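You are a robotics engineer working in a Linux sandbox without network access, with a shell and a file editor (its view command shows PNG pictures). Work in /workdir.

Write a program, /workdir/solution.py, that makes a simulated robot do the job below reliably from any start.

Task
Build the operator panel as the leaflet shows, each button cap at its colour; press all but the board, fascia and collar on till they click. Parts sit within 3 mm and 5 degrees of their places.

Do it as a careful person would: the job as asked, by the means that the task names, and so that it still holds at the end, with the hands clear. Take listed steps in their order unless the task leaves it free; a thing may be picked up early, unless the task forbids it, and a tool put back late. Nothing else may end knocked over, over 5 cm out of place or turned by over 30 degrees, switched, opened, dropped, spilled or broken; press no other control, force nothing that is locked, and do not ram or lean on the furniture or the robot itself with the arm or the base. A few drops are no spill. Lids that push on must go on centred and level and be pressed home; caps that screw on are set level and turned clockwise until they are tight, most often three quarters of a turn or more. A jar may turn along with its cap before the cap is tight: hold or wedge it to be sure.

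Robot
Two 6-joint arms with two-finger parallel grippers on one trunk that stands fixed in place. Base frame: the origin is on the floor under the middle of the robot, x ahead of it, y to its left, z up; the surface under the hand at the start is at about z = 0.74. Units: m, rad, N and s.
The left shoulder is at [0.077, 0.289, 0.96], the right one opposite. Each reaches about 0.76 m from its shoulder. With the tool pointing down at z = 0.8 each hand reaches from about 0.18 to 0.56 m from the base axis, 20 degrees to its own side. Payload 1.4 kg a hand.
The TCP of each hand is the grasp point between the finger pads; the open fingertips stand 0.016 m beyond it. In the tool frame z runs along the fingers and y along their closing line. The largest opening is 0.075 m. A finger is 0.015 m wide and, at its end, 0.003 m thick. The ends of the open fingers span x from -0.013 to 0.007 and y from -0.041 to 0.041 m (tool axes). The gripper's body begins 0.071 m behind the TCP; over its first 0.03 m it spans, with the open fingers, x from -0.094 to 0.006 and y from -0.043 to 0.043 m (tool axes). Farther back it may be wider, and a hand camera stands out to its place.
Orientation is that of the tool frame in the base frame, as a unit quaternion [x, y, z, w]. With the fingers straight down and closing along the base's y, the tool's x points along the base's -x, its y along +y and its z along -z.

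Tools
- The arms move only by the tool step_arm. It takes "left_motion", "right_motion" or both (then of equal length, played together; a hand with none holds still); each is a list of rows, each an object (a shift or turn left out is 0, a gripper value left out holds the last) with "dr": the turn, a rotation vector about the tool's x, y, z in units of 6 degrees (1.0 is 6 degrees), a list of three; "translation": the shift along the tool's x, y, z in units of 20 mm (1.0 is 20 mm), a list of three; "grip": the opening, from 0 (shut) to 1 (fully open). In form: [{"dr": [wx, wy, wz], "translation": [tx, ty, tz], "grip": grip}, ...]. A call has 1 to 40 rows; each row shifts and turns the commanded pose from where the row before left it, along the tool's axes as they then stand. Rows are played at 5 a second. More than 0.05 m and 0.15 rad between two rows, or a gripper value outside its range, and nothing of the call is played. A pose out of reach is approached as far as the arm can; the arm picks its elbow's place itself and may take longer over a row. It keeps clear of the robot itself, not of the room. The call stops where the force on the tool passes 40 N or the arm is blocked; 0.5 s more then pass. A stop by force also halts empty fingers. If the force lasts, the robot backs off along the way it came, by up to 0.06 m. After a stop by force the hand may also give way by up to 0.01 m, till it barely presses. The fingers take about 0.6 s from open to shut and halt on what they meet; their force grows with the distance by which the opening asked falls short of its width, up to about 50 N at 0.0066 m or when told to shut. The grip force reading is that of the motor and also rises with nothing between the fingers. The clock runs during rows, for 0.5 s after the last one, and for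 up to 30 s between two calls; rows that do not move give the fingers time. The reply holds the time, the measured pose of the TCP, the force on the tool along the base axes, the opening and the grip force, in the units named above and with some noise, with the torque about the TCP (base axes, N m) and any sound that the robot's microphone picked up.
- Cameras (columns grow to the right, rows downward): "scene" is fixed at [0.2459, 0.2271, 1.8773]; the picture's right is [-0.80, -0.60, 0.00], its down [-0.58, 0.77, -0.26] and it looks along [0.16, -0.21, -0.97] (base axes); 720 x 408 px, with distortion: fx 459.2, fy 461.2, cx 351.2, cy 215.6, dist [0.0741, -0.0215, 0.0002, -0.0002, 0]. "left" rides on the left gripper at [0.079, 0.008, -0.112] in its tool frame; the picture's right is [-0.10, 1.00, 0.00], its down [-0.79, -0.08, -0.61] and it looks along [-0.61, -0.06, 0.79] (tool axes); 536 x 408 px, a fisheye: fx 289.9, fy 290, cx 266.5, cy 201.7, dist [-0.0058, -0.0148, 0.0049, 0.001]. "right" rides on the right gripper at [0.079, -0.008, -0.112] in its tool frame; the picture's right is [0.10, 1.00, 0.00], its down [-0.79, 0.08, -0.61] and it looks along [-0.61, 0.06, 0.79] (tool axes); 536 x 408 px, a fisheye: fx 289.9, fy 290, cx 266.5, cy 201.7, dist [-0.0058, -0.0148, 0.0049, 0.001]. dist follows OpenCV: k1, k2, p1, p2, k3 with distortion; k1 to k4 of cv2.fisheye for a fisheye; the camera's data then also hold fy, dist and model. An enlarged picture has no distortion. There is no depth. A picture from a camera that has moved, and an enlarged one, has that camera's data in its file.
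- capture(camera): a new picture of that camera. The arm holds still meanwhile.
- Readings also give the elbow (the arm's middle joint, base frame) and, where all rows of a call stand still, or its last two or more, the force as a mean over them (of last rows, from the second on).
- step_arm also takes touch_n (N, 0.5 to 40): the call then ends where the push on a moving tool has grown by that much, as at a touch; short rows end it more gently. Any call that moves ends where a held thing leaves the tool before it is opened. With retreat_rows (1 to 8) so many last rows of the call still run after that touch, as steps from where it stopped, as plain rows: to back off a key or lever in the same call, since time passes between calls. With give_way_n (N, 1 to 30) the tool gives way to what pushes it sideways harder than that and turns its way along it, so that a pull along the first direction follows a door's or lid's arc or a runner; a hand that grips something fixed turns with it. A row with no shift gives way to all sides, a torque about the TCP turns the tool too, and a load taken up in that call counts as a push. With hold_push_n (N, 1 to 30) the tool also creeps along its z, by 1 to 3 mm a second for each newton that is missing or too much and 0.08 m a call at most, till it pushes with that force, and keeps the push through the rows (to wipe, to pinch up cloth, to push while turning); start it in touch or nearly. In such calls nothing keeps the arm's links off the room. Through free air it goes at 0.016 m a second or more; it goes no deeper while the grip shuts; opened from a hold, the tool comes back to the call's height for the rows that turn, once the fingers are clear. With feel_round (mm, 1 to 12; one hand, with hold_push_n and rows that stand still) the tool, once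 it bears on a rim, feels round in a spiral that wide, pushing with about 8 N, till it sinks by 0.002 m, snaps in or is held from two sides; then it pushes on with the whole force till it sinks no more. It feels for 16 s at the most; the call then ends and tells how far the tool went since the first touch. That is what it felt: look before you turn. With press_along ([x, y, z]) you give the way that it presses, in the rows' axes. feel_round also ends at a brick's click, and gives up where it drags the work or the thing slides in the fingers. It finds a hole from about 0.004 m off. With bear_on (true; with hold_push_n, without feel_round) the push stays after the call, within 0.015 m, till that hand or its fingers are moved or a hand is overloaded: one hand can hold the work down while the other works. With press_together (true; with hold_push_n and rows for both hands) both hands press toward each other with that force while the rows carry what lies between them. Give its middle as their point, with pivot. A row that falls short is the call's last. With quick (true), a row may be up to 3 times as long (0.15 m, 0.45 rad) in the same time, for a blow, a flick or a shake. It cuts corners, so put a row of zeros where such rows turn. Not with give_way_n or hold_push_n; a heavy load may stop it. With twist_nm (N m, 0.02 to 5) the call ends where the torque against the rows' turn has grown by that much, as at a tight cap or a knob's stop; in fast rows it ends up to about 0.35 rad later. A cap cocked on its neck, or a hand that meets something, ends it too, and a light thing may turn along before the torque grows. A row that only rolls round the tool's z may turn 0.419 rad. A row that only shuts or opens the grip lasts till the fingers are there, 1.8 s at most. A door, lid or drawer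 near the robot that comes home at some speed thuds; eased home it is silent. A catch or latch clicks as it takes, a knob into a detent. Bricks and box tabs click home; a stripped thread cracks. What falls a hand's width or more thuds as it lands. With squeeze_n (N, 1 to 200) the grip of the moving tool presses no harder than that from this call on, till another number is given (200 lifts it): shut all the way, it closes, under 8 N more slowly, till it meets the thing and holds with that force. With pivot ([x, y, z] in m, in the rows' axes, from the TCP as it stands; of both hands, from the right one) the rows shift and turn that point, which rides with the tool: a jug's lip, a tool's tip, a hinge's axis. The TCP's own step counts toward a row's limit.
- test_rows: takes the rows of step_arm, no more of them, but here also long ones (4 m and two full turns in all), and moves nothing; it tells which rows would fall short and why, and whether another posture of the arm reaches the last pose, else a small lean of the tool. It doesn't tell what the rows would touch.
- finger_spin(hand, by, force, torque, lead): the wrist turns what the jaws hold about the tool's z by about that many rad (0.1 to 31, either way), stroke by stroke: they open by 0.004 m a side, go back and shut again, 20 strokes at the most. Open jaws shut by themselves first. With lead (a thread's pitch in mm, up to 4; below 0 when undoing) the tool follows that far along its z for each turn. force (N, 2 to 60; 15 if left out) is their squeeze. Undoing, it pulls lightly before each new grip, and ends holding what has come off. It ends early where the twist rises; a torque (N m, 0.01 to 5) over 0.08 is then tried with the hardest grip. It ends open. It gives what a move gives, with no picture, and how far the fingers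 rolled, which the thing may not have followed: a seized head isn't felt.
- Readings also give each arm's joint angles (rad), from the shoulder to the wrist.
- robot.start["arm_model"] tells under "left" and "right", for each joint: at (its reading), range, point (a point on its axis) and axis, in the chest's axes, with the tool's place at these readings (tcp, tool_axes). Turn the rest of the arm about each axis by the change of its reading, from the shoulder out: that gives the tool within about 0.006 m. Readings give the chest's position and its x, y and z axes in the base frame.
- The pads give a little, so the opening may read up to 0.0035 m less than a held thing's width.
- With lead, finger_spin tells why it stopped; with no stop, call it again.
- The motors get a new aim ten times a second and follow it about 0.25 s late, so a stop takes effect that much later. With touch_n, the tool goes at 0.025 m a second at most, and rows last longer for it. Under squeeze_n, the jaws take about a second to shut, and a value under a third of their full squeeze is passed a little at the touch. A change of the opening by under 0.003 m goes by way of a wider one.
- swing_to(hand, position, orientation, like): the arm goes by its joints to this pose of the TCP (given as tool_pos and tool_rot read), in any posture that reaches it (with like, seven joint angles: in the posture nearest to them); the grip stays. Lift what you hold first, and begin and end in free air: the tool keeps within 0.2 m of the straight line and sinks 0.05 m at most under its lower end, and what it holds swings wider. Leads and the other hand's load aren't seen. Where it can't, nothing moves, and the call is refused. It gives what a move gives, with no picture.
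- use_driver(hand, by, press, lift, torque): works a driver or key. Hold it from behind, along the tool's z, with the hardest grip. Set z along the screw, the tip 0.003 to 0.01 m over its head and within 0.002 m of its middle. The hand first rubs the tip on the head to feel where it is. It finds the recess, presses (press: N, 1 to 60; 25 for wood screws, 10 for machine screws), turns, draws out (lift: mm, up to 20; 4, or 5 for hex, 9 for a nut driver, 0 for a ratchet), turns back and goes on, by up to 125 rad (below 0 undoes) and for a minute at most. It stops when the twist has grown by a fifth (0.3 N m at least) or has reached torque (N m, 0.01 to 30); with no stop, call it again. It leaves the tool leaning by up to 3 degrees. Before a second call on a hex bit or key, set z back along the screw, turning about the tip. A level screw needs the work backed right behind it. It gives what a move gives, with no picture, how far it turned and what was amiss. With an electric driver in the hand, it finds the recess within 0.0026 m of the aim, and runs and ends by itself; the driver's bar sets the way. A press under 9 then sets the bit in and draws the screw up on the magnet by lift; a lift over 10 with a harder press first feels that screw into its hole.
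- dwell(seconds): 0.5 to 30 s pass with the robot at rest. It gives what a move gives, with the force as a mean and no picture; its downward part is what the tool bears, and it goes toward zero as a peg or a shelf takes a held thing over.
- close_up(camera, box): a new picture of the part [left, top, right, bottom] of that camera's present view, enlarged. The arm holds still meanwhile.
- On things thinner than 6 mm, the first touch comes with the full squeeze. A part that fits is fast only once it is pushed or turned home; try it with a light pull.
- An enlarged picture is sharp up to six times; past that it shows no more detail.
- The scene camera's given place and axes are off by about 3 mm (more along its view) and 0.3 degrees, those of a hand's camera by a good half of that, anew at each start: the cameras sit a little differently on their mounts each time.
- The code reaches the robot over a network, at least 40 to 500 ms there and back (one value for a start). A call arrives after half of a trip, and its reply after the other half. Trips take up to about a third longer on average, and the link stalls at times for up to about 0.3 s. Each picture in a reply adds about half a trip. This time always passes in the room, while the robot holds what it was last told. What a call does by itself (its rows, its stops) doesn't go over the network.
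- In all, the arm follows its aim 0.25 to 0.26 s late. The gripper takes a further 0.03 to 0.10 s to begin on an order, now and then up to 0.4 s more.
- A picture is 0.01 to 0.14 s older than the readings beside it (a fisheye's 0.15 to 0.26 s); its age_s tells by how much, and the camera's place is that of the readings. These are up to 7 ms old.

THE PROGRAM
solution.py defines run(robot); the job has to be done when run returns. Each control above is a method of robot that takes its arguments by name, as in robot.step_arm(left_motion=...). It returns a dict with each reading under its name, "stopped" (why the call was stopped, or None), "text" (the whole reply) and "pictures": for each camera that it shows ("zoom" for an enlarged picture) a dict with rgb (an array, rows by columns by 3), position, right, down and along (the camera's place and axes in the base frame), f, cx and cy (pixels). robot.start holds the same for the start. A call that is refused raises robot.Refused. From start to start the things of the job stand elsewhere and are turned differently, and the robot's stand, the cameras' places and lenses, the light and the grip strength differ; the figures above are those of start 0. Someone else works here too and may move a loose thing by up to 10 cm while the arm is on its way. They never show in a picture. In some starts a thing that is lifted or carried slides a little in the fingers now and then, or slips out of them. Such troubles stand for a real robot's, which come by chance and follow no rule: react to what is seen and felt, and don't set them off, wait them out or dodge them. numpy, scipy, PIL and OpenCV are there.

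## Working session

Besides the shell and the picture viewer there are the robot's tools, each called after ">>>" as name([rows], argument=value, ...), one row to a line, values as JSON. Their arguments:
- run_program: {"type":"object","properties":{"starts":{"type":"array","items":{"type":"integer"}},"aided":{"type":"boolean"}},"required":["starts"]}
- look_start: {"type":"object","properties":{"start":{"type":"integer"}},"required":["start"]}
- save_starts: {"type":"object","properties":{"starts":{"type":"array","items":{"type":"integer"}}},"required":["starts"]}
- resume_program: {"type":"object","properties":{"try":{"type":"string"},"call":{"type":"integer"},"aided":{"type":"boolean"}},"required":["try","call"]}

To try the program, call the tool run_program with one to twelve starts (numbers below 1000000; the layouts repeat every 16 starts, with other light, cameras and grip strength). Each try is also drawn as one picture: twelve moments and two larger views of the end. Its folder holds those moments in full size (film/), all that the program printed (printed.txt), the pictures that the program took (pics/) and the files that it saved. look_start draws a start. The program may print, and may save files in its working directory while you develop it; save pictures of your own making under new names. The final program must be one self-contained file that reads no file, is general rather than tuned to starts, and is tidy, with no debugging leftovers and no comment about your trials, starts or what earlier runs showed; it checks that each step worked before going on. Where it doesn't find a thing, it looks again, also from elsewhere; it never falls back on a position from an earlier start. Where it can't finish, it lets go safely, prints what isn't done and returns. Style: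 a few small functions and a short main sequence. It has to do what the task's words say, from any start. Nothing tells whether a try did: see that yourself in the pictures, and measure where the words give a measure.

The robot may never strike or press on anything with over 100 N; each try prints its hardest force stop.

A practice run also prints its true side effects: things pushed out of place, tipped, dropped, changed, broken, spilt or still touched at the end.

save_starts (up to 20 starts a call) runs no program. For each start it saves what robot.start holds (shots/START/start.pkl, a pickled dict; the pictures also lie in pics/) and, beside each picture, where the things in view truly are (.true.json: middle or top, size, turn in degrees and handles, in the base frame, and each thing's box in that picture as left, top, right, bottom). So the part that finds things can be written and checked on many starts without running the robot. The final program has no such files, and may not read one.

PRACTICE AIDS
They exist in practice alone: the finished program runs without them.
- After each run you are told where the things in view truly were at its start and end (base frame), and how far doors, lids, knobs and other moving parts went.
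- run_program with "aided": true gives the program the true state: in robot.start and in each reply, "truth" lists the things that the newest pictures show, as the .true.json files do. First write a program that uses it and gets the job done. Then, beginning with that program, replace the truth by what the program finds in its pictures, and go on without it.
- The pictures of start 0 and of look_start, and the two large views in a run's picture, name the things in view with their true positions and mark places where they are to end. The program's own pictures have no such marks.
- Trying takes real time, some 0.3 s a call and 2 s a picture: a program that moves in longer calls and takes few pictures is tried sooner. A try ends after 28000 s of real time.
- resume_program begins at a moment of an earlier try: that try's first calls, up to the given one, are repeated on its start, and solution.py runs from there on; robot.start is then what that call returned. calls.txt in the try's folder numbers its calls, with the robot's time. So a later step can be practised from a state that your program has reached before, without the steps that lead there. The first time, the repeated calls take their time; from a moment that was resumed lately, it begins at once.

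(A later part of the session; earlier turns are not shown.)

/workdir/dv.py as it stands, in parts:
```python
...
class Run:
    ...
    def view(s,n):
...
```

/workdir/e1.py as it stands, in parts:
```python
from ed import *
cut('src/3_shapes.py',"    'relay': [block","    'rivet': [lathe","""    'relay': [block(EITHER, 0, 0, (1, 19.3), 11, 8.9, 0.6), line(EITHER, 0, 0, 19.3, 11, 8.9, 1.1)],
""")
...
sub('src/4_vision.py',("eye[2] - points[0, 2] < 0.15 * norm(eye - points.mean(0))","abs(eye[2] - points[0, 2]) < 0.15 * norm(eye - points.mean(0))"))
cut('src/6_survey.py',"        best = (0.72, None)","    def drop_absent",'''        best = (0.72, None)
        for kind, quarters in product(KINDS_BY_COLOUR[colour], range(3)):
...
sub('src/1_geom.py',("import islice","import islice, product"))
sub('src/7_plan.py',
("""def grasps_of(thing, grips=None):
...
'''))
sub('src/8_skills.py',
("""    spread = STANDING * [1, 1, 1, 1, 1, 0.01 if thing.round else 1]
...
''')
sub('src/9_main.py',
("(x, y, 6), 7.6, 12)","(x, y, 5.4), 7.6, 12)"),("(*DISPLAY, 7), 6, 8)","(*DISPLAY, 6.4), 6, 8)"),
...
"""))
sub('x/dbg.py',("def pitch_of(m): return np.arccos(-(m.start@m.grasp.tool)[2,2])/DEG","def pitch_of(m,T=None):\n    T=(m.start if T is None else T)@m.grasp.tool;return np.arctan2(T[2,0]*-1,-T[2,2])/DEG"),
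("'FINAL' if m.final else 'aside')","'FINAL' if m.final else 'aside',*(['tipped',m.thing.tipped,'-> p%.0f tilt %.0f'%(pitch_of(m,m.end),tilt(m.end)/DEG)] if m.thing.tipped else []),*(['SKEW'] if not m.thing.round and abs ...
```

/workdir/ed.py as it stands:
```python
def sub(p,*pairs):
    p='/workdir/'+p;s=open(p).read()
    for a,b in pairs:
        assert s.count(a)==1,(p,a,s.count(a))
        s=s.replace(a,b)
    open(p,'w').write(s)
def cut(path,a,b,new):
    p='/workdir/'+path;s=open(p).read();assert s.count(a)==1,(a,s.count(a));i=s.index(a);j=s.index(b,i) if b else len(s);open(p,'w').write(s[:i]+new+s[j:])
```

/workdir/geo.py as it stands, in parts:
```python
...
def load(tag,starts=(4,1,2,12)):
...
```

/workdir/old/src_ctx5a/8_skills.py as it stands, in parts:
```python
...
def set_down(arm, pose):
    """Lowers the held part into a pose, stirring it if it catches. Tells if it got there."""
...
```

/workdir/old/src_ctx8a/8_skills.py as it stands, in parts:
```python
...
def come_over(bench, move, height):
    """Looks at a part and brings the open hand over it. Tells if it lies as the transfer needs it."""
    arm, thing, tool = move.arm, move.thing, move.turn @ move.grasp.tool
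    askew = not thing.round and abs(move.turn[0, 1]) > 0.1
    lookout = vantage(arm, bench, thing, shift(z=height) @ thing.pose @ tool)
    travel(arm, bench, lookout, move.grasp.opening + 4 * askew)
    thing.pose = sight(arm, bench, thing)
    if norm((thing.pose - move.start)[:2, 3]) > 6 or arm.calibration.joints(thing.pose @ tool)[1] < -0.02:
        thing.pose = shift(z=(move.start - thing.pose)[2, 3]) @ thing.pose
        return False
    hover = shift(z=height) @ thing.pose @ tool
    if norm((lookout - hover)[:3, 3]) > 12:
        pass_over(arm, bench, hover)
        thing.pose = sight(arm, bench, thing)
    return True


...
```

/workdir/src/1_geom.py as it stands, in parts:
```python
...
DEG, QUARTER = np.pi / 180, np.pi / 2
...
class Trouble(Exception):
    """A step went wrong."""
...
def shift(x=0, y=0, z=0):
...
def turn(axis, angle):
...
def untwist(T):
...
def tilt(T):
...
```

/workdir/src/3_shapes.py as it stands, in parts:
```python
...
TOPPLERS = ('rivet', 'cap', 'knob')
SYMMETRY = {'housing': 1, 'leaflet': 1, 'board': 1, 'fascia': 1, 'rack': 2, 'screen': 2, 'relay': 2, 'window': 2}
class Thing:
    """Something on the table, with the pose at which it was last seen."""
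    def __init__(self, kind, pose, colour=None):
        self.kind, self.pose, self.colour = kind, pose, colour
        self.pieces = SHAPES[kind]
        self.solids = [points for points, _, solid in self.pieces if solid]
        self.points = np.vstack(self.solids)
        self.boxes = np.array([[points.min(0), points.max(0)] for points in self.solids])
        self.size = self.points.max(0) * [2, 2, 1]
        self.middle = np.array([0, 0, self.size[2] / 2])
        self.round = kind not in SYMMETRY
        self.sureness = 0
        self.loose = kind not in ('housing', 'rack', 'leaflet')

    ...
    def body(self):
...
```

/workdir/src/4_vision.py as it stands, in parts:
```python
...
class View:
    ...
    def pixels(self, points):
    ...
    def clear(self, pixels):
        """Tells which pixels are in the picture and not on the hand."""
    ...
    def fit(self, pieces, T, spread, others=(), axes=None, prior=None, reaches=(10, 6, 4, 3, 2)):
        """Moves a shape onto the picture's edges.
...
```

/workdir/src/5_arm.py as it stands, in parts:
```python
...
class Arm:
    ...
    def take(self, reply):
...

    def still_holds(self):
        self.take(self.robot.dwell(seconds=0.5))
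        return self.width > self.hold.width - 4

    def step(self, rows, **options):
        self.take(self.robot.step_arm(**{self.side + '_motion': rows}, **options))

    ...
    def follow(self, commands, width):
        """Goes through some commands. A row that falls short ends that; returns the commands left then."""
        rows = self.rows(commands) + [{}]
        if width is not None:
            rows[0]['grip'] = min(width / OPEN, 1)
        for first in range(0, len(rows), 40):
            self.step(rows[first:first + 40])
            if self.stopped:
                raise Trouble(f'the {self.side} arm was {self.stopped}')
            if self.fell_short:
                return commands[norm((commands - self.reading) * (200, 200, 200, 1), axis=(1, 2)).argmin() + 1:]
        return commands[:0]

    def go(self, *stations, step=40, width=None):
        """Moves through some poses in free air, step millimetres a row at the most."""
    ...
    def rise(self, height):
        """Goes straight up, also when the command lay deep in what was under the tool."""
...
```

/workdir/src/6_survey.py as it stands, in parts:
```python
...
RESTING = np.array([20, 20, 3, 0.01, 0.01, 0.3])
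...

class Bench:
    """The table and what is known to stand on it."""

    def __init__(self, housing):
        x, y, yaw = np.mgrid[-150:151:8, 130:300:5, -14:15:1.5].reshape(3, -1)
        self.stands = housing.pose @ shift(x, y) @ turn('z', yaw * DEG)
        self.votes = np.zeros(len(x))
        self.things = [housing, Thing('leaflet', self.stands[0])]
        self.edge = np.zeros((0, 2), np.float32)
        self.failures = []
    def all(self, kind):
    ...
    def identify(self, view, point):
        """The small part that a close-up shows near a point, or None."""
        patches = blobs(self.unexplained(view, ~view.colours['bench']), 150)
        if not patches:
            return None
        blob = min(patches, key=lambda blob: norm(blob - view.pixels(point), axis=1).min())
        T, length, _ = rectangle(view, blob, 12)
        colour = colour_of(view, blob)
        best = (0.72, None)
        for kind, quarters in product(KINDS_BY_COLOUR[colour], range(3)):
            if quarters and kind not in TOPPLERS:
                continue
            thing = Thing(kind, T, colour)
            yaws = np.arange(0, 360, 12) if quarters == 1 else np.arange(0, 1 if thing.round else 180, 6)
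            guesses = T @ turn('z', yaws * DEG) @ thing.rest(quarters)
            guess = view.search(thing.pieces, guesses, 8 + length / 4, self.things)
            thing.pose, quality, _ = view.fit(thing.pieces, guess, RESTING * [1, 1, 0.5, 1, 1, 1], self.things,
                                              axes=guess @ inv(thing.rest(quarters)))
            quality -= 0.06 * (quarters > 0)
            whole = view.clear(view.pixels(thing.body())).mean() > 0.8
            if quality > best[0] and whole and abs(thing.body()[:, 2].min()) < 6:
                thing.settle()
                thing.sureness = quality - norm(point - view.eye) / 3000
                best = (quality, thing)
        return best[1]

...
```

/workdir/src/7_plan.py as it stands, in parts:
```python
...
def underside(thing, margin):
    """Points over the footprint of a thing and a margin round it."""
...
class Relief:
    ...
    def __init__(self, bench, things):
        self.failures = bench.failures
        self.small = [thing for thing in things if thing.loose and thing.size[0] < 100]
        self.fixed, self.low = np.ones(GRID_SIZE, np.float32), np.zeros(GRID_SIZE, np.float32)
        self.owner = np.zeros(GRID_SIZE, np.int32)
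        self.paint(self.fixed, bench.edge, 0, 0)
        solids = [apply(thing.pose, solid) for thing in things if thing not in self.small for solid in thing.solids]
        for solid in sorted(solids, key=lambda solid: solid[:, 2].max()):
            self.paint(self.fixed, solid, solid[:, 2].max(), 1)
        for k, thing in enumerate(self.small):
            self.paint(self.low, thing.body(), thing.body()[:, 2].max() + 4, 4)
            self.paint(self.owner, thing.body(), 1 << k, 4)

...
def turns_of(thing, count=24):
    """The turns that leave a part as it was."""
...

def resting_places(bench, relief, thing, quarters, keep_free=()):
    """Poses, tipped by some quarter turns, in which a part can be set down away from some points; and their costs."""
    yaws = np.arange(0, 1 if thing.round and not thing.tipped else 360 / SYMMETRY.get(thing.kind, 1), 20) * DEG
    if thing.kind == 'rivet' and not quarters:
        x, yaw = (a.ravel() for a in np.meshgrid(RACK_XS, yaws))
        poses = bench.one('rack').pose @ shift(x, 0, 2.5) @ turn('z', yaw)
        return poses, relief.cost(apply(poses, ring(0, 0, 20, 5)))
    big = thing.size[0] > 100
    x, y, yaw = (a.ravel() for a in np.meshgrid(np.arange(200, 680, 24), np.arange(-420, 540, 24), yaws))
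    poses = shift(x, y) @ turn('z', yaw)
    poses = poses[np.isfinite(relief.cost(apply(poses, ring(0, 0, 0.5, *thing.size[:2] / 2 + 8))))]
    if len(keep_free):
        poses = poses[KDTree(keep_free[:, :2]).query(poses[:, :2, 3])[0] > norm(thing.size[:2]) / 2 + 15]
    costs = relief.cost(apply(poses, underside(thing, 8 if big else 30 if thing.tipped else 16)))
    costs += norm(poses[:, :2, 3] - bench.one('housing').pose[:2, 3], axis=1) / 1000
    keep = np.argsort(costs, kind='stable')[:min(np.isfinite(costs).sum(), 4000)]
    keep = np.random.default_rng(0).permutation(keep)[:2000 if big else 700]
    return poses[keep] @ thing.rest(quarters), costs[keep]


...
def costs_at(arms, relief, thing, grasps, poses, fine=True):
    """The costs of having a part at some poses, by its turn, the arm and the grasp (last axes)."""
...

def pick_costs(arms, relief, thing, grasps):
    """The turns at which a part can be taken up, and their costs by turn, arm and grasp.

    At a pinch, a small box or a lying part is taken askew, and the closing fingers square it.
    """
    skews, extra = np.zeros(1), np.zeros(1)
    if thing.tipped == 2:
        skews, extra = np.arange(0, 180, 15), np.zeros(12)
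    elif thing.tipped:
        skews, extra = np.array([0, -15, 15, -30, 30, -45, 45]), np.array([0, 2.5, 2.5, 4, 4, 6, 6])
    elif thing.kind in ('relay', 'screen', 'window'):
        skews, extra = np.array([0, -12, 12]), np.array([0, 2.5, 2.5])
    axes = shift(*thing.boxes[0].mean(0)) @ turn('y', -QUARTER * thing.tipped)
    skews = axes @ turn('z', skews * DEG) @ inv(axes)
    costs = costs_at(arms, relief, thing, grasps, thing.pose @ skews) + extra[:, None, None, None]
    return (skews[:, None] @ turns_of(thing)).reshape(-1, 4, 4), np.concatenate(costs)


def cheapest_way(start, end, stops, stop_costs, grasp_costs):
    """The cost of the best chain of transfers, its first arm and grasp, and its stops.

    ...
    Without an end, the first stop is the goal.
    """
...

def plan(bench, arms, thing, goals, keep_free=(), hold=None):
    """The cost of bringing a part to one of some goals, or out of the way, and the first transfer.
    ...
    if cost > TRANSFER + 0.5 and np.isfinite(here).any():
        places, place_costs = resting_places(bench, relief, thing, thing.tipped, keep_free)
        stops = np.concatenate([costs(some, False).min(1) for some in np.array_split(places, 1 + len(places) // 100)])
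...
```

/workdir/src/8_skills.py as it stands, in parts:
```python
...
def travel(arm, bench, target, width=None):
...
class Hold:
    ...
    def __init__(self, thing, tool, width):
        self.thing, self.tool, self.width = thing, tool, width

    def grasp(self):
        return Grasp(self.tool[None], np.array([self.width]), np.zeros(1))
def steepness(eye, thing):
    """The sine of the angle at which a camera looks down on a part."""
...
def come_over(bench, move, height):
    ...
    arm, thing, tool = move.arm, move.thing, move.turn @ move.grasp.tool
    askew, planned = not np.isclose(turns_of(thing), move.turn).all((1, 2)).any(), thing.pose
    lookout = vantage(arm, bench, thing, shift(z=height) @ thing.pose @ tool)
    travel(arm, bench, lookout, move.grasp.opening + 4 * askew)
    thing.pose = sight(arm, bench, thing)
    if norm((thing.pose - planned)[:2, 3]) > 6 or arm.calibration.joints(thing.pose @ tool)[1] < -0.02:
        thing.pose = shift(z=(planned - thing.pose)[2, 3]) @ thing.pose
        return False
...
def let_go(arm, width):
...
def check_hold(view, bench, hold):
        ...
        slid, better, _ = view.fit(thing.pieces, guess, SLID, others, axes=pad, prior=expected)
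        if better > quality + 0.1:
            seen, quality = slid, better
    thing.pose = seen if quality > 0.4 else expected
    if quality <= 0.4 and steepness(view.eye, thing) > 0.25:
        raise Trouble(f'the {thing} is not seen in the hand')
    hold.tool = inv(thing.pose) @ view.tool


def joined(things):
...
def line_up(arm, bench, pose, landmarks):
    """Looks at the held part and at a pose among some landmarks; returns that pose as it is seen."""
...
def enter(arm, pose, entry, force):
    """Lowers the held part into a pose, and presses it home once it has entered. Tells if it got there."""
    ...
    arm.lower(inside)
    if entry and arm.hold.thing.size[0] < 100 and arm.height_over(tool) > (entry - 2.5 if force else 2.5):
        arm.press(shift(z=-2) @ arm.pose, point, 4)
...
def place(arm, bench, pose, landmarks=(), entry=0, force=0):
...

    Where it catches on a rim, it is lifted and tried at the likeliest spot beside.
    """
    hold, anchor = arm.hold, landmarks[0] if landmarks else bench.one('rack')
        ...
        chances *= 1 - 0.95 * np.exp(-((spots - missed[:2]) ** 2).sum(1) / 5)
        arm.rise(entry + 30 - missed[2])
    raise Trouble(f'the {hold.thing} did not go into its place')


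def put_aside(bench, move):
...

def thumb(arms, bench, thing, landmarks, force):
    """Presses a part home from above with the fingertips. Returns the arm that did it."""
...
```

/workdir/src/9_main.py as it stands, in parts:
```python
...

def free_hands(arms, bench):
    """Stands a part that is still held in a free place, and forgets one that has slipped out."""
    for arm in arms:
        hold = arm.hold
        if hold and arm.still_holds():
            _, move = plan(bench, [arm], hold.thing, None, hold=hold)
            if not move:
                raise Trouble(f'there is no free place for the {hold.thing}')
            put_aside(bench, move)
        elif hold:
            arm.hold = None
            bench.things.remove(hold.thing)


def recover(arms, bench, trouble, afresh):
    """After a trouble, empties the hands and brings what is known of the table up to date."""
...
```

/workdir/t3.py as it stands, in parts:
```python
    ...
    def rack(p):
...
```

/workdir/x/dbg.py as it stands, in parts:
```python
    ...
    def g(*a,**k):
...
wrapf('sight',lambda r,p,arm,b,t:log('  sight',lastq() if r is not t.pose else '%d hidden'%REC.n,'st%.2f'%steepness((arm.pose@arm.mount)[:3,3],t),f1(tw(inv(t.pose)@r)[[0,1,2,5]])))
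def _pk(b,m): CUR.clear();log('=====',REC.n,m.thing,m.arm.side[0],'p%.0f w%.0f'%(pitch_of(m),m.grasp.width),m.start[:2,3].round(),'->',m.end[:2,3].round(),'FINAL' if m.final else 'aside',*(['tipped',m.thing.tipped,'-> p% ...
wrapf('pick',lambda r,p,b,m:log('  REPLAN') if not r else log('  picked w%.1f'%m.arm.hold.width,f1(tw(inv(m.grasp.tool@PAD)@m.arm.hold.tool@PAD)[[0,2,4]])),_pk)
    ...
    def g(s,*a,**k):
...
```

View /workdir/v/a.png

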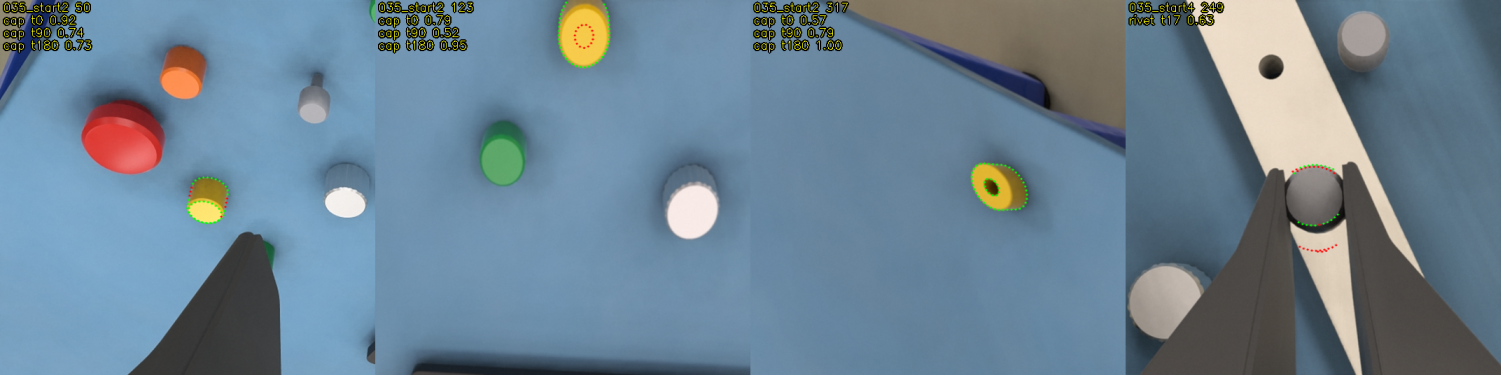

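```bash
cd /workdir && cat > t53.py <<'E'
from dv import *
Q={}
for d in sorted(glob.glob('runs/02[3-9]*/rec.pkl')+glob.glob('runs/03*/rec.pkl')):
    F=pickle.load(open(d,'rb'))['fits'];by={}
    for f in F:
        if f['caller']=='check_hold': by.setdefault(f['n'],[]).append(f)
    for n,fs in by.items():
        Q.setdefault(fs[0]['kind'],[]).append(fs[0]['q'])
        if len(fs)>1 and fs[1]['q']>fs[0]['q']+.1 and not(d.startswith('runs/035_start6')):
            pad=fs[0]['k']['axes'];e=untwist(inv(pad)@fs[1]['T']@inv(fs[0]['T0'])@pad)
            print(d[5:-8],n,fs[0]['kind'],'%.2f -> %.2f'%(fs[0]['q'],fs[1]['q']),'x%.1f z%.1f %.0f°'%(e[0],e[2],e[4]/DEG))
for k,v in Q.items(): print(k,len(v),np.percentile(v,[0,2,10,50]).round(2))
E
python t53.py
cat > t54.py <<'E'
from dv import *
# upside-down fits in identify: quality of the underside feature alone
for d in sorted(glob.glob('runs/026_start36')+glob.glob('runs/02[78]*')+glob.glob('runs/03*')):
    try: r=Run(d[5:])
    except Exception: continue
    for f in r.fits:
        if f['caller']=='identify' and f['kind'] in TOPPLERS and tilt(f['T'])>3 and f['q']>.78:
            up=max([g['q'] for g in r.fits if g['n']==f['n'] and g['caller']=='identify' and g is not f and tilt(g['T'])<1] or [0])
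            if f['q']-.06>up-.03:
                v=r.view(f['n']);t=Thing(f['kind'],f['T'])
                q=v.fit(t.pieces[2:],t.pose,np.array([.3,.3,.3,.001,.001,.001]),reaches=(2,))[1]
                print(d[5:],f['n'],f['kind'],'q%.2f up%.2f'%(f['q'],up),'feature %.2f'%q,'whole %.2f'%v.clear(v.pixels(t.body())).mean())
E
python t54.py
```

```text
023_start1 160 board 0.53 -> 0.90 x-0.7 z-4.5 6°
023_start3 175 screen 0.67 -> 0.97 x-0.5 z-1.5 1°
023_start3 234 relay 0.77 -> 1.00 x-1.0 z-3.5 3°
025_start13 213 screen 0.75 -> 0.92 x-2.3 z2.5 -1°
026_start34 147 rivet 0.63 -> 0.74 x1.5 z-1.3 -3°
026_start34 155 rivet 0.67 -> 0.79 x1.4 z-2.7 -2°
026_start34 165 rivet 0.59 -> 0.82 x-2.5 z6.1 6°
026_start36 242 relay 0.73 -> 0.94 x-1.3 z2.6 2°
026_start45 271 relay 0.73 -> 1.00 x1.5 z-2.9 -2°
026_start45 282 relay 0.60 -> 0.98 x-1.6 z3.3 2°
028_start39 211 board 0.62 -> 0.76 x1.0 z-0.4 0°
028_start39 774 cap 0.75 -> 0.96 x-0.1 z-0.3 -8°
028_start39 922 knob 0.74 -> 1.00 x-1.3 z0.4 0°
030_start106 261 relay 0.75 -> 0.88 x-1.8 z3.0 -1°
030_start106 329 fascia 0.28 -> 0.84 x1.5 z1.4 -7°
030_start108 401 rivet 0.69 -> 0.80 x0.4 z0.8 -0°
030_start108 684 knob 0.69 -> 0.97 x-1.4 z-0.2 0°
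033_start105 190 screen 0.57 -> 0.87 x-0.5 z-2.6 -9°
033_start105 320 screen 0.44 -> 0.97 x-0.2 z1.1 8°
033_start111 214 relay 0.75 -> 0.95 x-1.9 z0.8 3°
033_start99 652 knob 0.56 -> 0.78 x-0.2 z-0.7 -5°
034_start1 256 cap 0.43 -> 1.00 x-1.5 z-0.2 -0°
035_start2 180 cap 0.65 -> 0.75 x-0.3 z4.6 9°
035_start2 225 cap 0.50 -> 0.73 x3.0 z-3.1 4°
035_start4 249 rivet 0.35 -> 0.63 x8.9 z-16.5 -17°
035_start9 364 rivet 0.73 -> 0.85 x-1.6 z2.0 -0°
board 30 [0.53 0.58 0.77 0.88]
screen 38 [0.44 0.53 0.75 0.85]
relay 57 [0.6  0.73 0.79 0.91]
fascia 45 [0.24 0.27 0.36 0.76]
rivet 140 [0.29 0.37 0.45 0.89]
window 21 [0.83 0.83 0.85 0.92]
cap 139 [0.43 0.73 0.92 1.  ]
knob 53 [0.56 0.69 0.92 0.97]
collar 21 [0.69 0.69 0.71 0.79]
mushroom 15 [0.83 0.83 0.85 0.93]
027_start36 488 rivet q0.96 up0.48 feature 1.00 whole 1.00
034_start1 187 cap q0.90 up0.52 feature 1.00 whole 1.00
035_start2 123 cap q0.95 up0.79 feature 0.00 whole 0.82
035_start2 317 cap q1.00 up0.57 feature 1.00 whole 1.00
035_start4 281 rivet q0.88 up0.42 feature 1.00 whole 1.00
035_start6 170 rivet q1.00 up0.33 feature 0.00 whole 0.31
035_start6 174 rivet q0.91 up0.40 feature 0.89 whole 1.00
035_start6 447 rivet q0.81 up0.36 feature 0.57 whole 1.00
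035_start9 162 rivet q0.86 up0.41 feature 0.81 whole 1.00
```

```bash
cd /workdir && python - <<'E'
import ed
ed.cut('src/7_plan.py','def pick_costs','def cheapest_way','''def pick_costs(arms, relief, thing, grasps):
    """The turns at which a part can be taken up, and their costs by turn, arm and grasp.

    At a pinch, a small box is taken askew, and the closing fingers square it.
    """
    skews, extra = np.zeros(1), np.zeros(1)
    if thing.tipped == 2:
        skews, extra = np.arange(0, 180, 15), np.zeros(12)
    elif thing.kind in ('relay', 'screen', 'window'):
        skews, extra = np.array([0, -12, 12]), np.array([0, 2.5, 2.5])
    skews = turn('z', skews * DEG)
    costs = costs_at(arms, relief, thing, grasps, thing.pose @ skews) + extra[:, None, None, None]
    return (skews[:, None] @ turns_of(thing)).reshape(-1, 4, 4), np.concatenate(costs)


''')
ed.sub('src/7_plan.py',('''def resting_places(bench, relief, thing, quarters, keep_free=()):
    """Poses, tipped by some quarter turns, in which a part can be set down away from some points; and their costs."""
''','''def resting_places(bench, relief, thing, quarters, keep_free=(), racked=True):
    """Poses, tipped by some quarter turns, in which a part can be set down away from some points; and their costs.

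    An upright rivet stands on its tip, so it is better off in the rack.
    """
'''),("    if thing.kind == 'rivet' and not quarters:","    if racked and thing.kind == 'rivet' and not quarters:"),
('resting_places(bench, relief, thing, thing.tipped, keep_free)','resting_places(bench, relief, thing, thing.tipped, keep_free, not hold)'))
ed.sub('src/8_skills.py',('''    askew, planned = not np.isclose(turns_of(thing), move.turn).all((1, 2)).any(), thing.pose
''','''    askew = not thing.round and abs(move.turn[0, 1]) > 0.1
'''),('''norm((thing.pose - planned)[:2, 3]) > 6''','''norm((thing.pose - move.start)[:2, 3]) > 6'''),('shift(z=(planned - thing.pose)[2, 3])','shift(z=(move.start - thing.pose)[2, 3])'),
('''        self.thing, self.tool, self.width = thing, tool, width
''','''        self.thing, self.tool, self.width = thing, tool, width
        self.in_doubt = False
'''),
('if better > quality + 0.1:','if better > max(quality + 0.1, 0.7):'),
('''    if quality <= 0.4 and steepness(view.eye, thing) > 0.25:
        raise Trouble(f'the {thing} is not seen in the hand')
    hold.tool = inv(thing.pose) @ view.tool
''','''    hold.tool = inv(thing.pose) @ view.tool
    hold.in_doubt = quality < 0.5 and steepness(view.eye, thing) > 0.25
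'''),
('''    Where it catches on a rim, it is lifted and tried at the likeliest spot beside.
''','''    Where it catches on a rim, it is lifted and, if it is well seen in the hand, tried at the likeliest spot beside.
'''),
('''        arm.rise(entry + 30 - missed[2])
''','''        arm.rise(entry + 30 - missed[2])
        if hold.in_doubt:
            break
'''),
('''def thumb(''','''def set_down(arm, bench):
    """Lowers the held part onto a free place on the table till it rests there, and lets it go."""
    hold = arm.hold
    _, move = plan(bench, [arm], hold.thing, None, hold=hold)
    if not move:
        raise Trouble(f'there is no free place for the {hold.thing}')
    travel(arm, bench, shift(z=30) @ move.end @ hold.tool)
    enter(arm, line_up(arm, bench, move.end, ()), 0, 0)
    hold.thing.pose = move.end
    let_go(arm, hold.width)


def thumb('''))
ed.cut('src/9_main.py','def free_hands','def recover','''def free_hands(arms, bench):
    """Sets down a part that is still held, and forgets one that has slipped out."""
    for arm in [arm for arm in arms if arm.hold]:
        arm.wait()
        if arm.still_holds():
            set_down(arm, bench)
        else:
            bench.things.remove(arm.hold.thing)
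            arm.hold = None


''')
ed.sub('src/5_arm.py',('''    def still_holds(self):
        self.take(self.robot.dwell(seconds=0.5))
        return self.width > self.hold.width - 4
''','''    def still_holds(self):
        return self.width > self.hold.width - 4

    def wait(self):
        self.take(self.robot.dwell(seconds=0.5))
'''),('''                self.take(self.robot.dwell(seconds=0.5))
                self.at_rest''','''                self.wait()
                self.at_rest'''),
('''            if self.fell_short:
''','''            if self.hold and not self.still_holds():
                raise Trouble(f'the {self.hold.thing} has slipped out of the fingers')
            if self.fell_short:
'''))
ed.sub('src/6_survey.py',('''            whole = view.clear(view.pixels(thing.body())).mean() > 0.8
            if quality > best[0] and whole and abs(thing.body()[:, 2].min()) < 6:
''','''            if quality > best[0] and is_plausible(view, thing):
'''),('''class Bench:
''','''def is_plausible(view, thing):
    """Tells whether a part is wholly in view, rests on the table and, upside down, shows its hole or shank."""
    if view.clear(view.pixels(thing.body())).mean() <= 0.8 or abs(thing.body()[:, 2].min()) >= 6:
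        return False
    return thing.tipped < 2 or view.fit(thing.pieces[2:], thing.pose, RESTING / 100, reaches=(2,))[1] > 0.4


class Bench:
'''))
ed.sub('x/dbg.py',("*(['SKEW %.0f'%(np.arccos(min(1,m.turn[2,2]))/DEG)] if not np.isclose(turns_of(m.thing),m.turn).all((1,2)).any() else [])","*(['SKEW'] if not m.thing.round and abs(m.turn[0,1])>.1 else [])"))
E
sed -i 's|np.array(\[.3,.3,.3,.001,.001,.001\])|RESTING/100|' t54.py; python t54.py; python lg.py 028_start50 | grep -A1 SKEW | cut -c1-150; grep -A12 SKEW runs/028_start50/log.txt | cut -c1-120; grep -h "  hold" runs/03[03]*/log.txt runs/028*/log.txt | awk '{q=substr($3,2); if (q<0.55) print}' | wc -l; grep -n "" src/8_skills.py | sed -n '/def check_hold/,/^[0-9]*:def joined/p'
```

```text
027_start36 488 rivet q0.96 up0.48 feature 1.00 whole 1.00
034_start1 187 cap q0.90 up0.52 feature 1.00 whole 1.00
035_start2 123 cap q0.95 up0.79 feature 0.00 whole 0.82
035_start2 317 cap q1.00 up0.57 feature 1.00 whole 1.00
035_start4 281 rivet q0.88 up0.42 feature 1.00 whole 1.00
035_start6 170 rivet q1.00 up0.33 feature 0.00 whole 0.31
035_start6 174 rivet q0.91 up0.40 feature 0.89 whole 1.00
035_start6 447 rivet q0.81 up0.36 feature 0.57 whole 1.00
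035_start9 162 rivet q0.86 up0.41 feature 0.81 whole 1.00
===== 252 relay l p50 w22 [714. 173.] -> [464. 180.] aside SKEW
===== 280 relay l p25 w22 [464. 180.] -> [558. -11.] FINAL
===== 252 relay l p50 w22 [714. 173.] -> [464. 180.] aside SKEW
  sight 255 q0.96 st0.50 -1.3 3.6 -0.9 -0.0
  sight 258 q0.89 st0.37 -0.1 3.8 0.9 1.8
    261 lower x3  : -0.2 0.6 0.2 Fz 0.8 
  sight 263 q0.90 st0.23 -1.0 -1.8 -0.0 -0.4
    267 lower x4  : -0.9 0.4 -1.3 Fz 0.1 
  picked w21.1 0.8 0.5 -0.0
  hold 272 q0.88 -0.0 -0.1 0.3 0.1 3.4 -0.2
    275 lower x2  : -2.4 0.2 0.1 0.1 0.5 -0.0 Fz -0.2 
    278 lower x3  : 1.5 -0.7 -1.7 -0.0 -0.7 0.1 Fz 6.3 
===== 280 relay l p25 w22 [464. 180.] -> [558. -11.] FINAL
  sight 283 q1.00 st0.70 -0.6 7.4 -0.7 -0.4
  REPLAN
4
211:def check_hold(view, bench, hold):
212:    """Measures how the part sits in the fingers, which it may have slid in."""
213:    thing = hold.thing
214:    others, pad, expected = bench.others(thing), view.tool @ PAD, view.tool @ inv(hold.tool)
215:    seen, quality, _ = view.fit(thing.pieces, expected, GRIPPED, others, axes=pad)
216:    if quality < 0.8:
217:        leans = np.linspace(-0.36, 0.36, 25 if thing.size[0] > 100 else 7)
218:        guess = view.search(thing.pieces, pad @ turn('y', leans) @ inv(pad) @ expected, 8, others)
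219:        slid, better, _ = view.fit(thing.pieces, guess, SLID, others, axes=pad, prior=expected)
220:        if better > max(quality + 0.1, 0.7):
221:            seen, quality = slid, better
222:    thing.pose = seen if quality > 0.4 else expected
223:    hold.tool = inv(thing.pose) @ view.tool
224:    hold.in_doubt = quality < 0.5 and steepness(view.eye, thing) > 0.25
225:
226:
227:def joined(things):
```

```bash
cd /workdir && grep -n "size\[0\] [<>] 100" src/*.py | cut -c1-160; python - <<'E'
import ed,re,glob
ed.sub('src/3_shapes.py',("        self.round = kind not in SYMMETRY\n","        self.round, self.big = kind not in SYMMETRY, self.size[0] > 100\n"))
ed.sub('src/7_plan.py',('''    big = thing.size[0] > 100
''',''),('underside(thing, 8 if big else','underside(thing, 8 if thing.big else'),('[:2000 if big else 700]','[:2000 if thing.big else 700]'),('thing.loose and thing.size[0] < 100','thing.loose and not thing.big'))
ed.sub('src/8_skills.py',('25 if thing.size[0] > 100 else 7','25 if thing.big else 7'),('max(quality + 0.1, 0.7)','max(quality + 0.1, 0.5 if thing.big else 0.7)'),('if entry and arm.hold.thing.size[0] < 100 and','if entry and not arm.hold.thing.big and'))
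ed.sub('src/9_main.py',('thing.loose and thing.size[0] < 100','thing.loose and not thing.big'))
E
grep -n "size\[0\] [<>] 100" src/*.py | cut -c1-160; python build.py && python unused.py && bash plans.sh | cut -c1-150 && python build.py x/full.py
```

```text
src/7_plan.py:64:        self.small = [thing for thing in things if thing.loose and thing.size[0] < 100]
src/7_plan.py:191:    big = thing.size[0] > 100
src/8_skills.py:217:        leans = np.linspace(-0.36, 0.36, 25 if thing.size[0] > 100 else 7)
src/8_skills.py:273:    if entry and arm.hold.thing.size[0] < 100 and arm.height_over(tool) > (entry - 2.5 if force else 2.5):
src/9_main.py:79:    for thing in [thing for thing in bench.things if thing.loose and thing.size[0] < 100]:
src/3_shapes.py:118:        self.round, self.big = kind not in SYMMETRY, self.size[0] > 100
1934 lines
unused run
119 max width; 183 functions
0 21 20s early relay l(440,204,-0) p40 w18 | board:l! p10 w34 | screen:r! p40 w32 | fascia:r! p50 w70 | window:l! p25 w48
1 20 29s board:l! p10 w34 | screen:l! p5 w32 | fascia:l! p45 w70 | window:l! p5 w48
2 26 23s early relay l(488,204,-0) p50 w18 | early rivet l(422,95,-28) p50 w14 | board:l! p25 w34 | screen:l! p50 w32 | fascia:[knob] [rivet] r(584,-2
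3 21 17s board:l! p5 w34 | screen:l! p5 w32 | fascia:r(560,-180,-0) p10 w35 l! p40 w35 | window:l! p0 w48
4 20 16s board:l! p10 w34 | screen:l! p5 w32 | fascia:r! p35 w35 | window:l! p0 w48
5 23 17s board:l! p15 w47 | screen:l! p30 w32 | fascia:[cap] [rivet] r(488,-180,-20) p25 w35 l! p45 w35 | window:l! p30 w48
6 24 20s early rivet l(434,47,-31) p55 w14 | board:l(632,300,-120) p15 w15 l! p15 w34 | screen:l(656,156,-20) p25 w32 l! p50 w32 | fascia:r(656,-300,-
7 26 24s early knob l(440,-156,-45) p40 w22 | early screen l(488,276,-60) p35 w72 | board:l! p40 w15 | screen:l! p25 w32 | fascia:r(656,-252,-20) p35 
8 20 24s board:l! p10 w34 | screen:l! p5 w32 | fascia:r! p35 w35 | window:l! p5 w48
9 26 26s board:l! p20 w34 | screen:l! p15 w72 | fascia:[rivet] [rivet] [window] [rivet] r(632,-348,-40) p25 w70 r(392,324,80) p50 w35 l! p40 w35 | win
10 21 18s board:l! p25 w34 | screen:l! p5 w32 | fascia:r(560,-180,-40) p25 w70 l! p45 w35 | window:l! p5 w48
11 20 15s board:l! p10 w34 | screen:r! p30 w32 | fascia:r! p40 w70 | window:l! p35 w48
12 20 13s board:l! p10 w34 | screen:l! p10 w32 | fascia:l! p50 w70 | window:l! p5 w48
13 25 15s board:l! p40 w34 | screen:l! p30 w72 | fascia:[cap] [knob] r(632,-132,-0) p45 w35 l(632,420,-20) p50 w35 l! p25 w70 | window:l! p25 w48 t15 
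14 20 18s board:l! p10 w34 | screen:l! p5 w32 | fascia:l! p50 w70 | window:l! p0 w48
15 22 18s board:l! p15 w34 | screen:l! p10 w32 | fascia:[cap] r(560,-180,-20) p15 w35 l! p40 w35 | window:l! p10 w48
2046 lines
```

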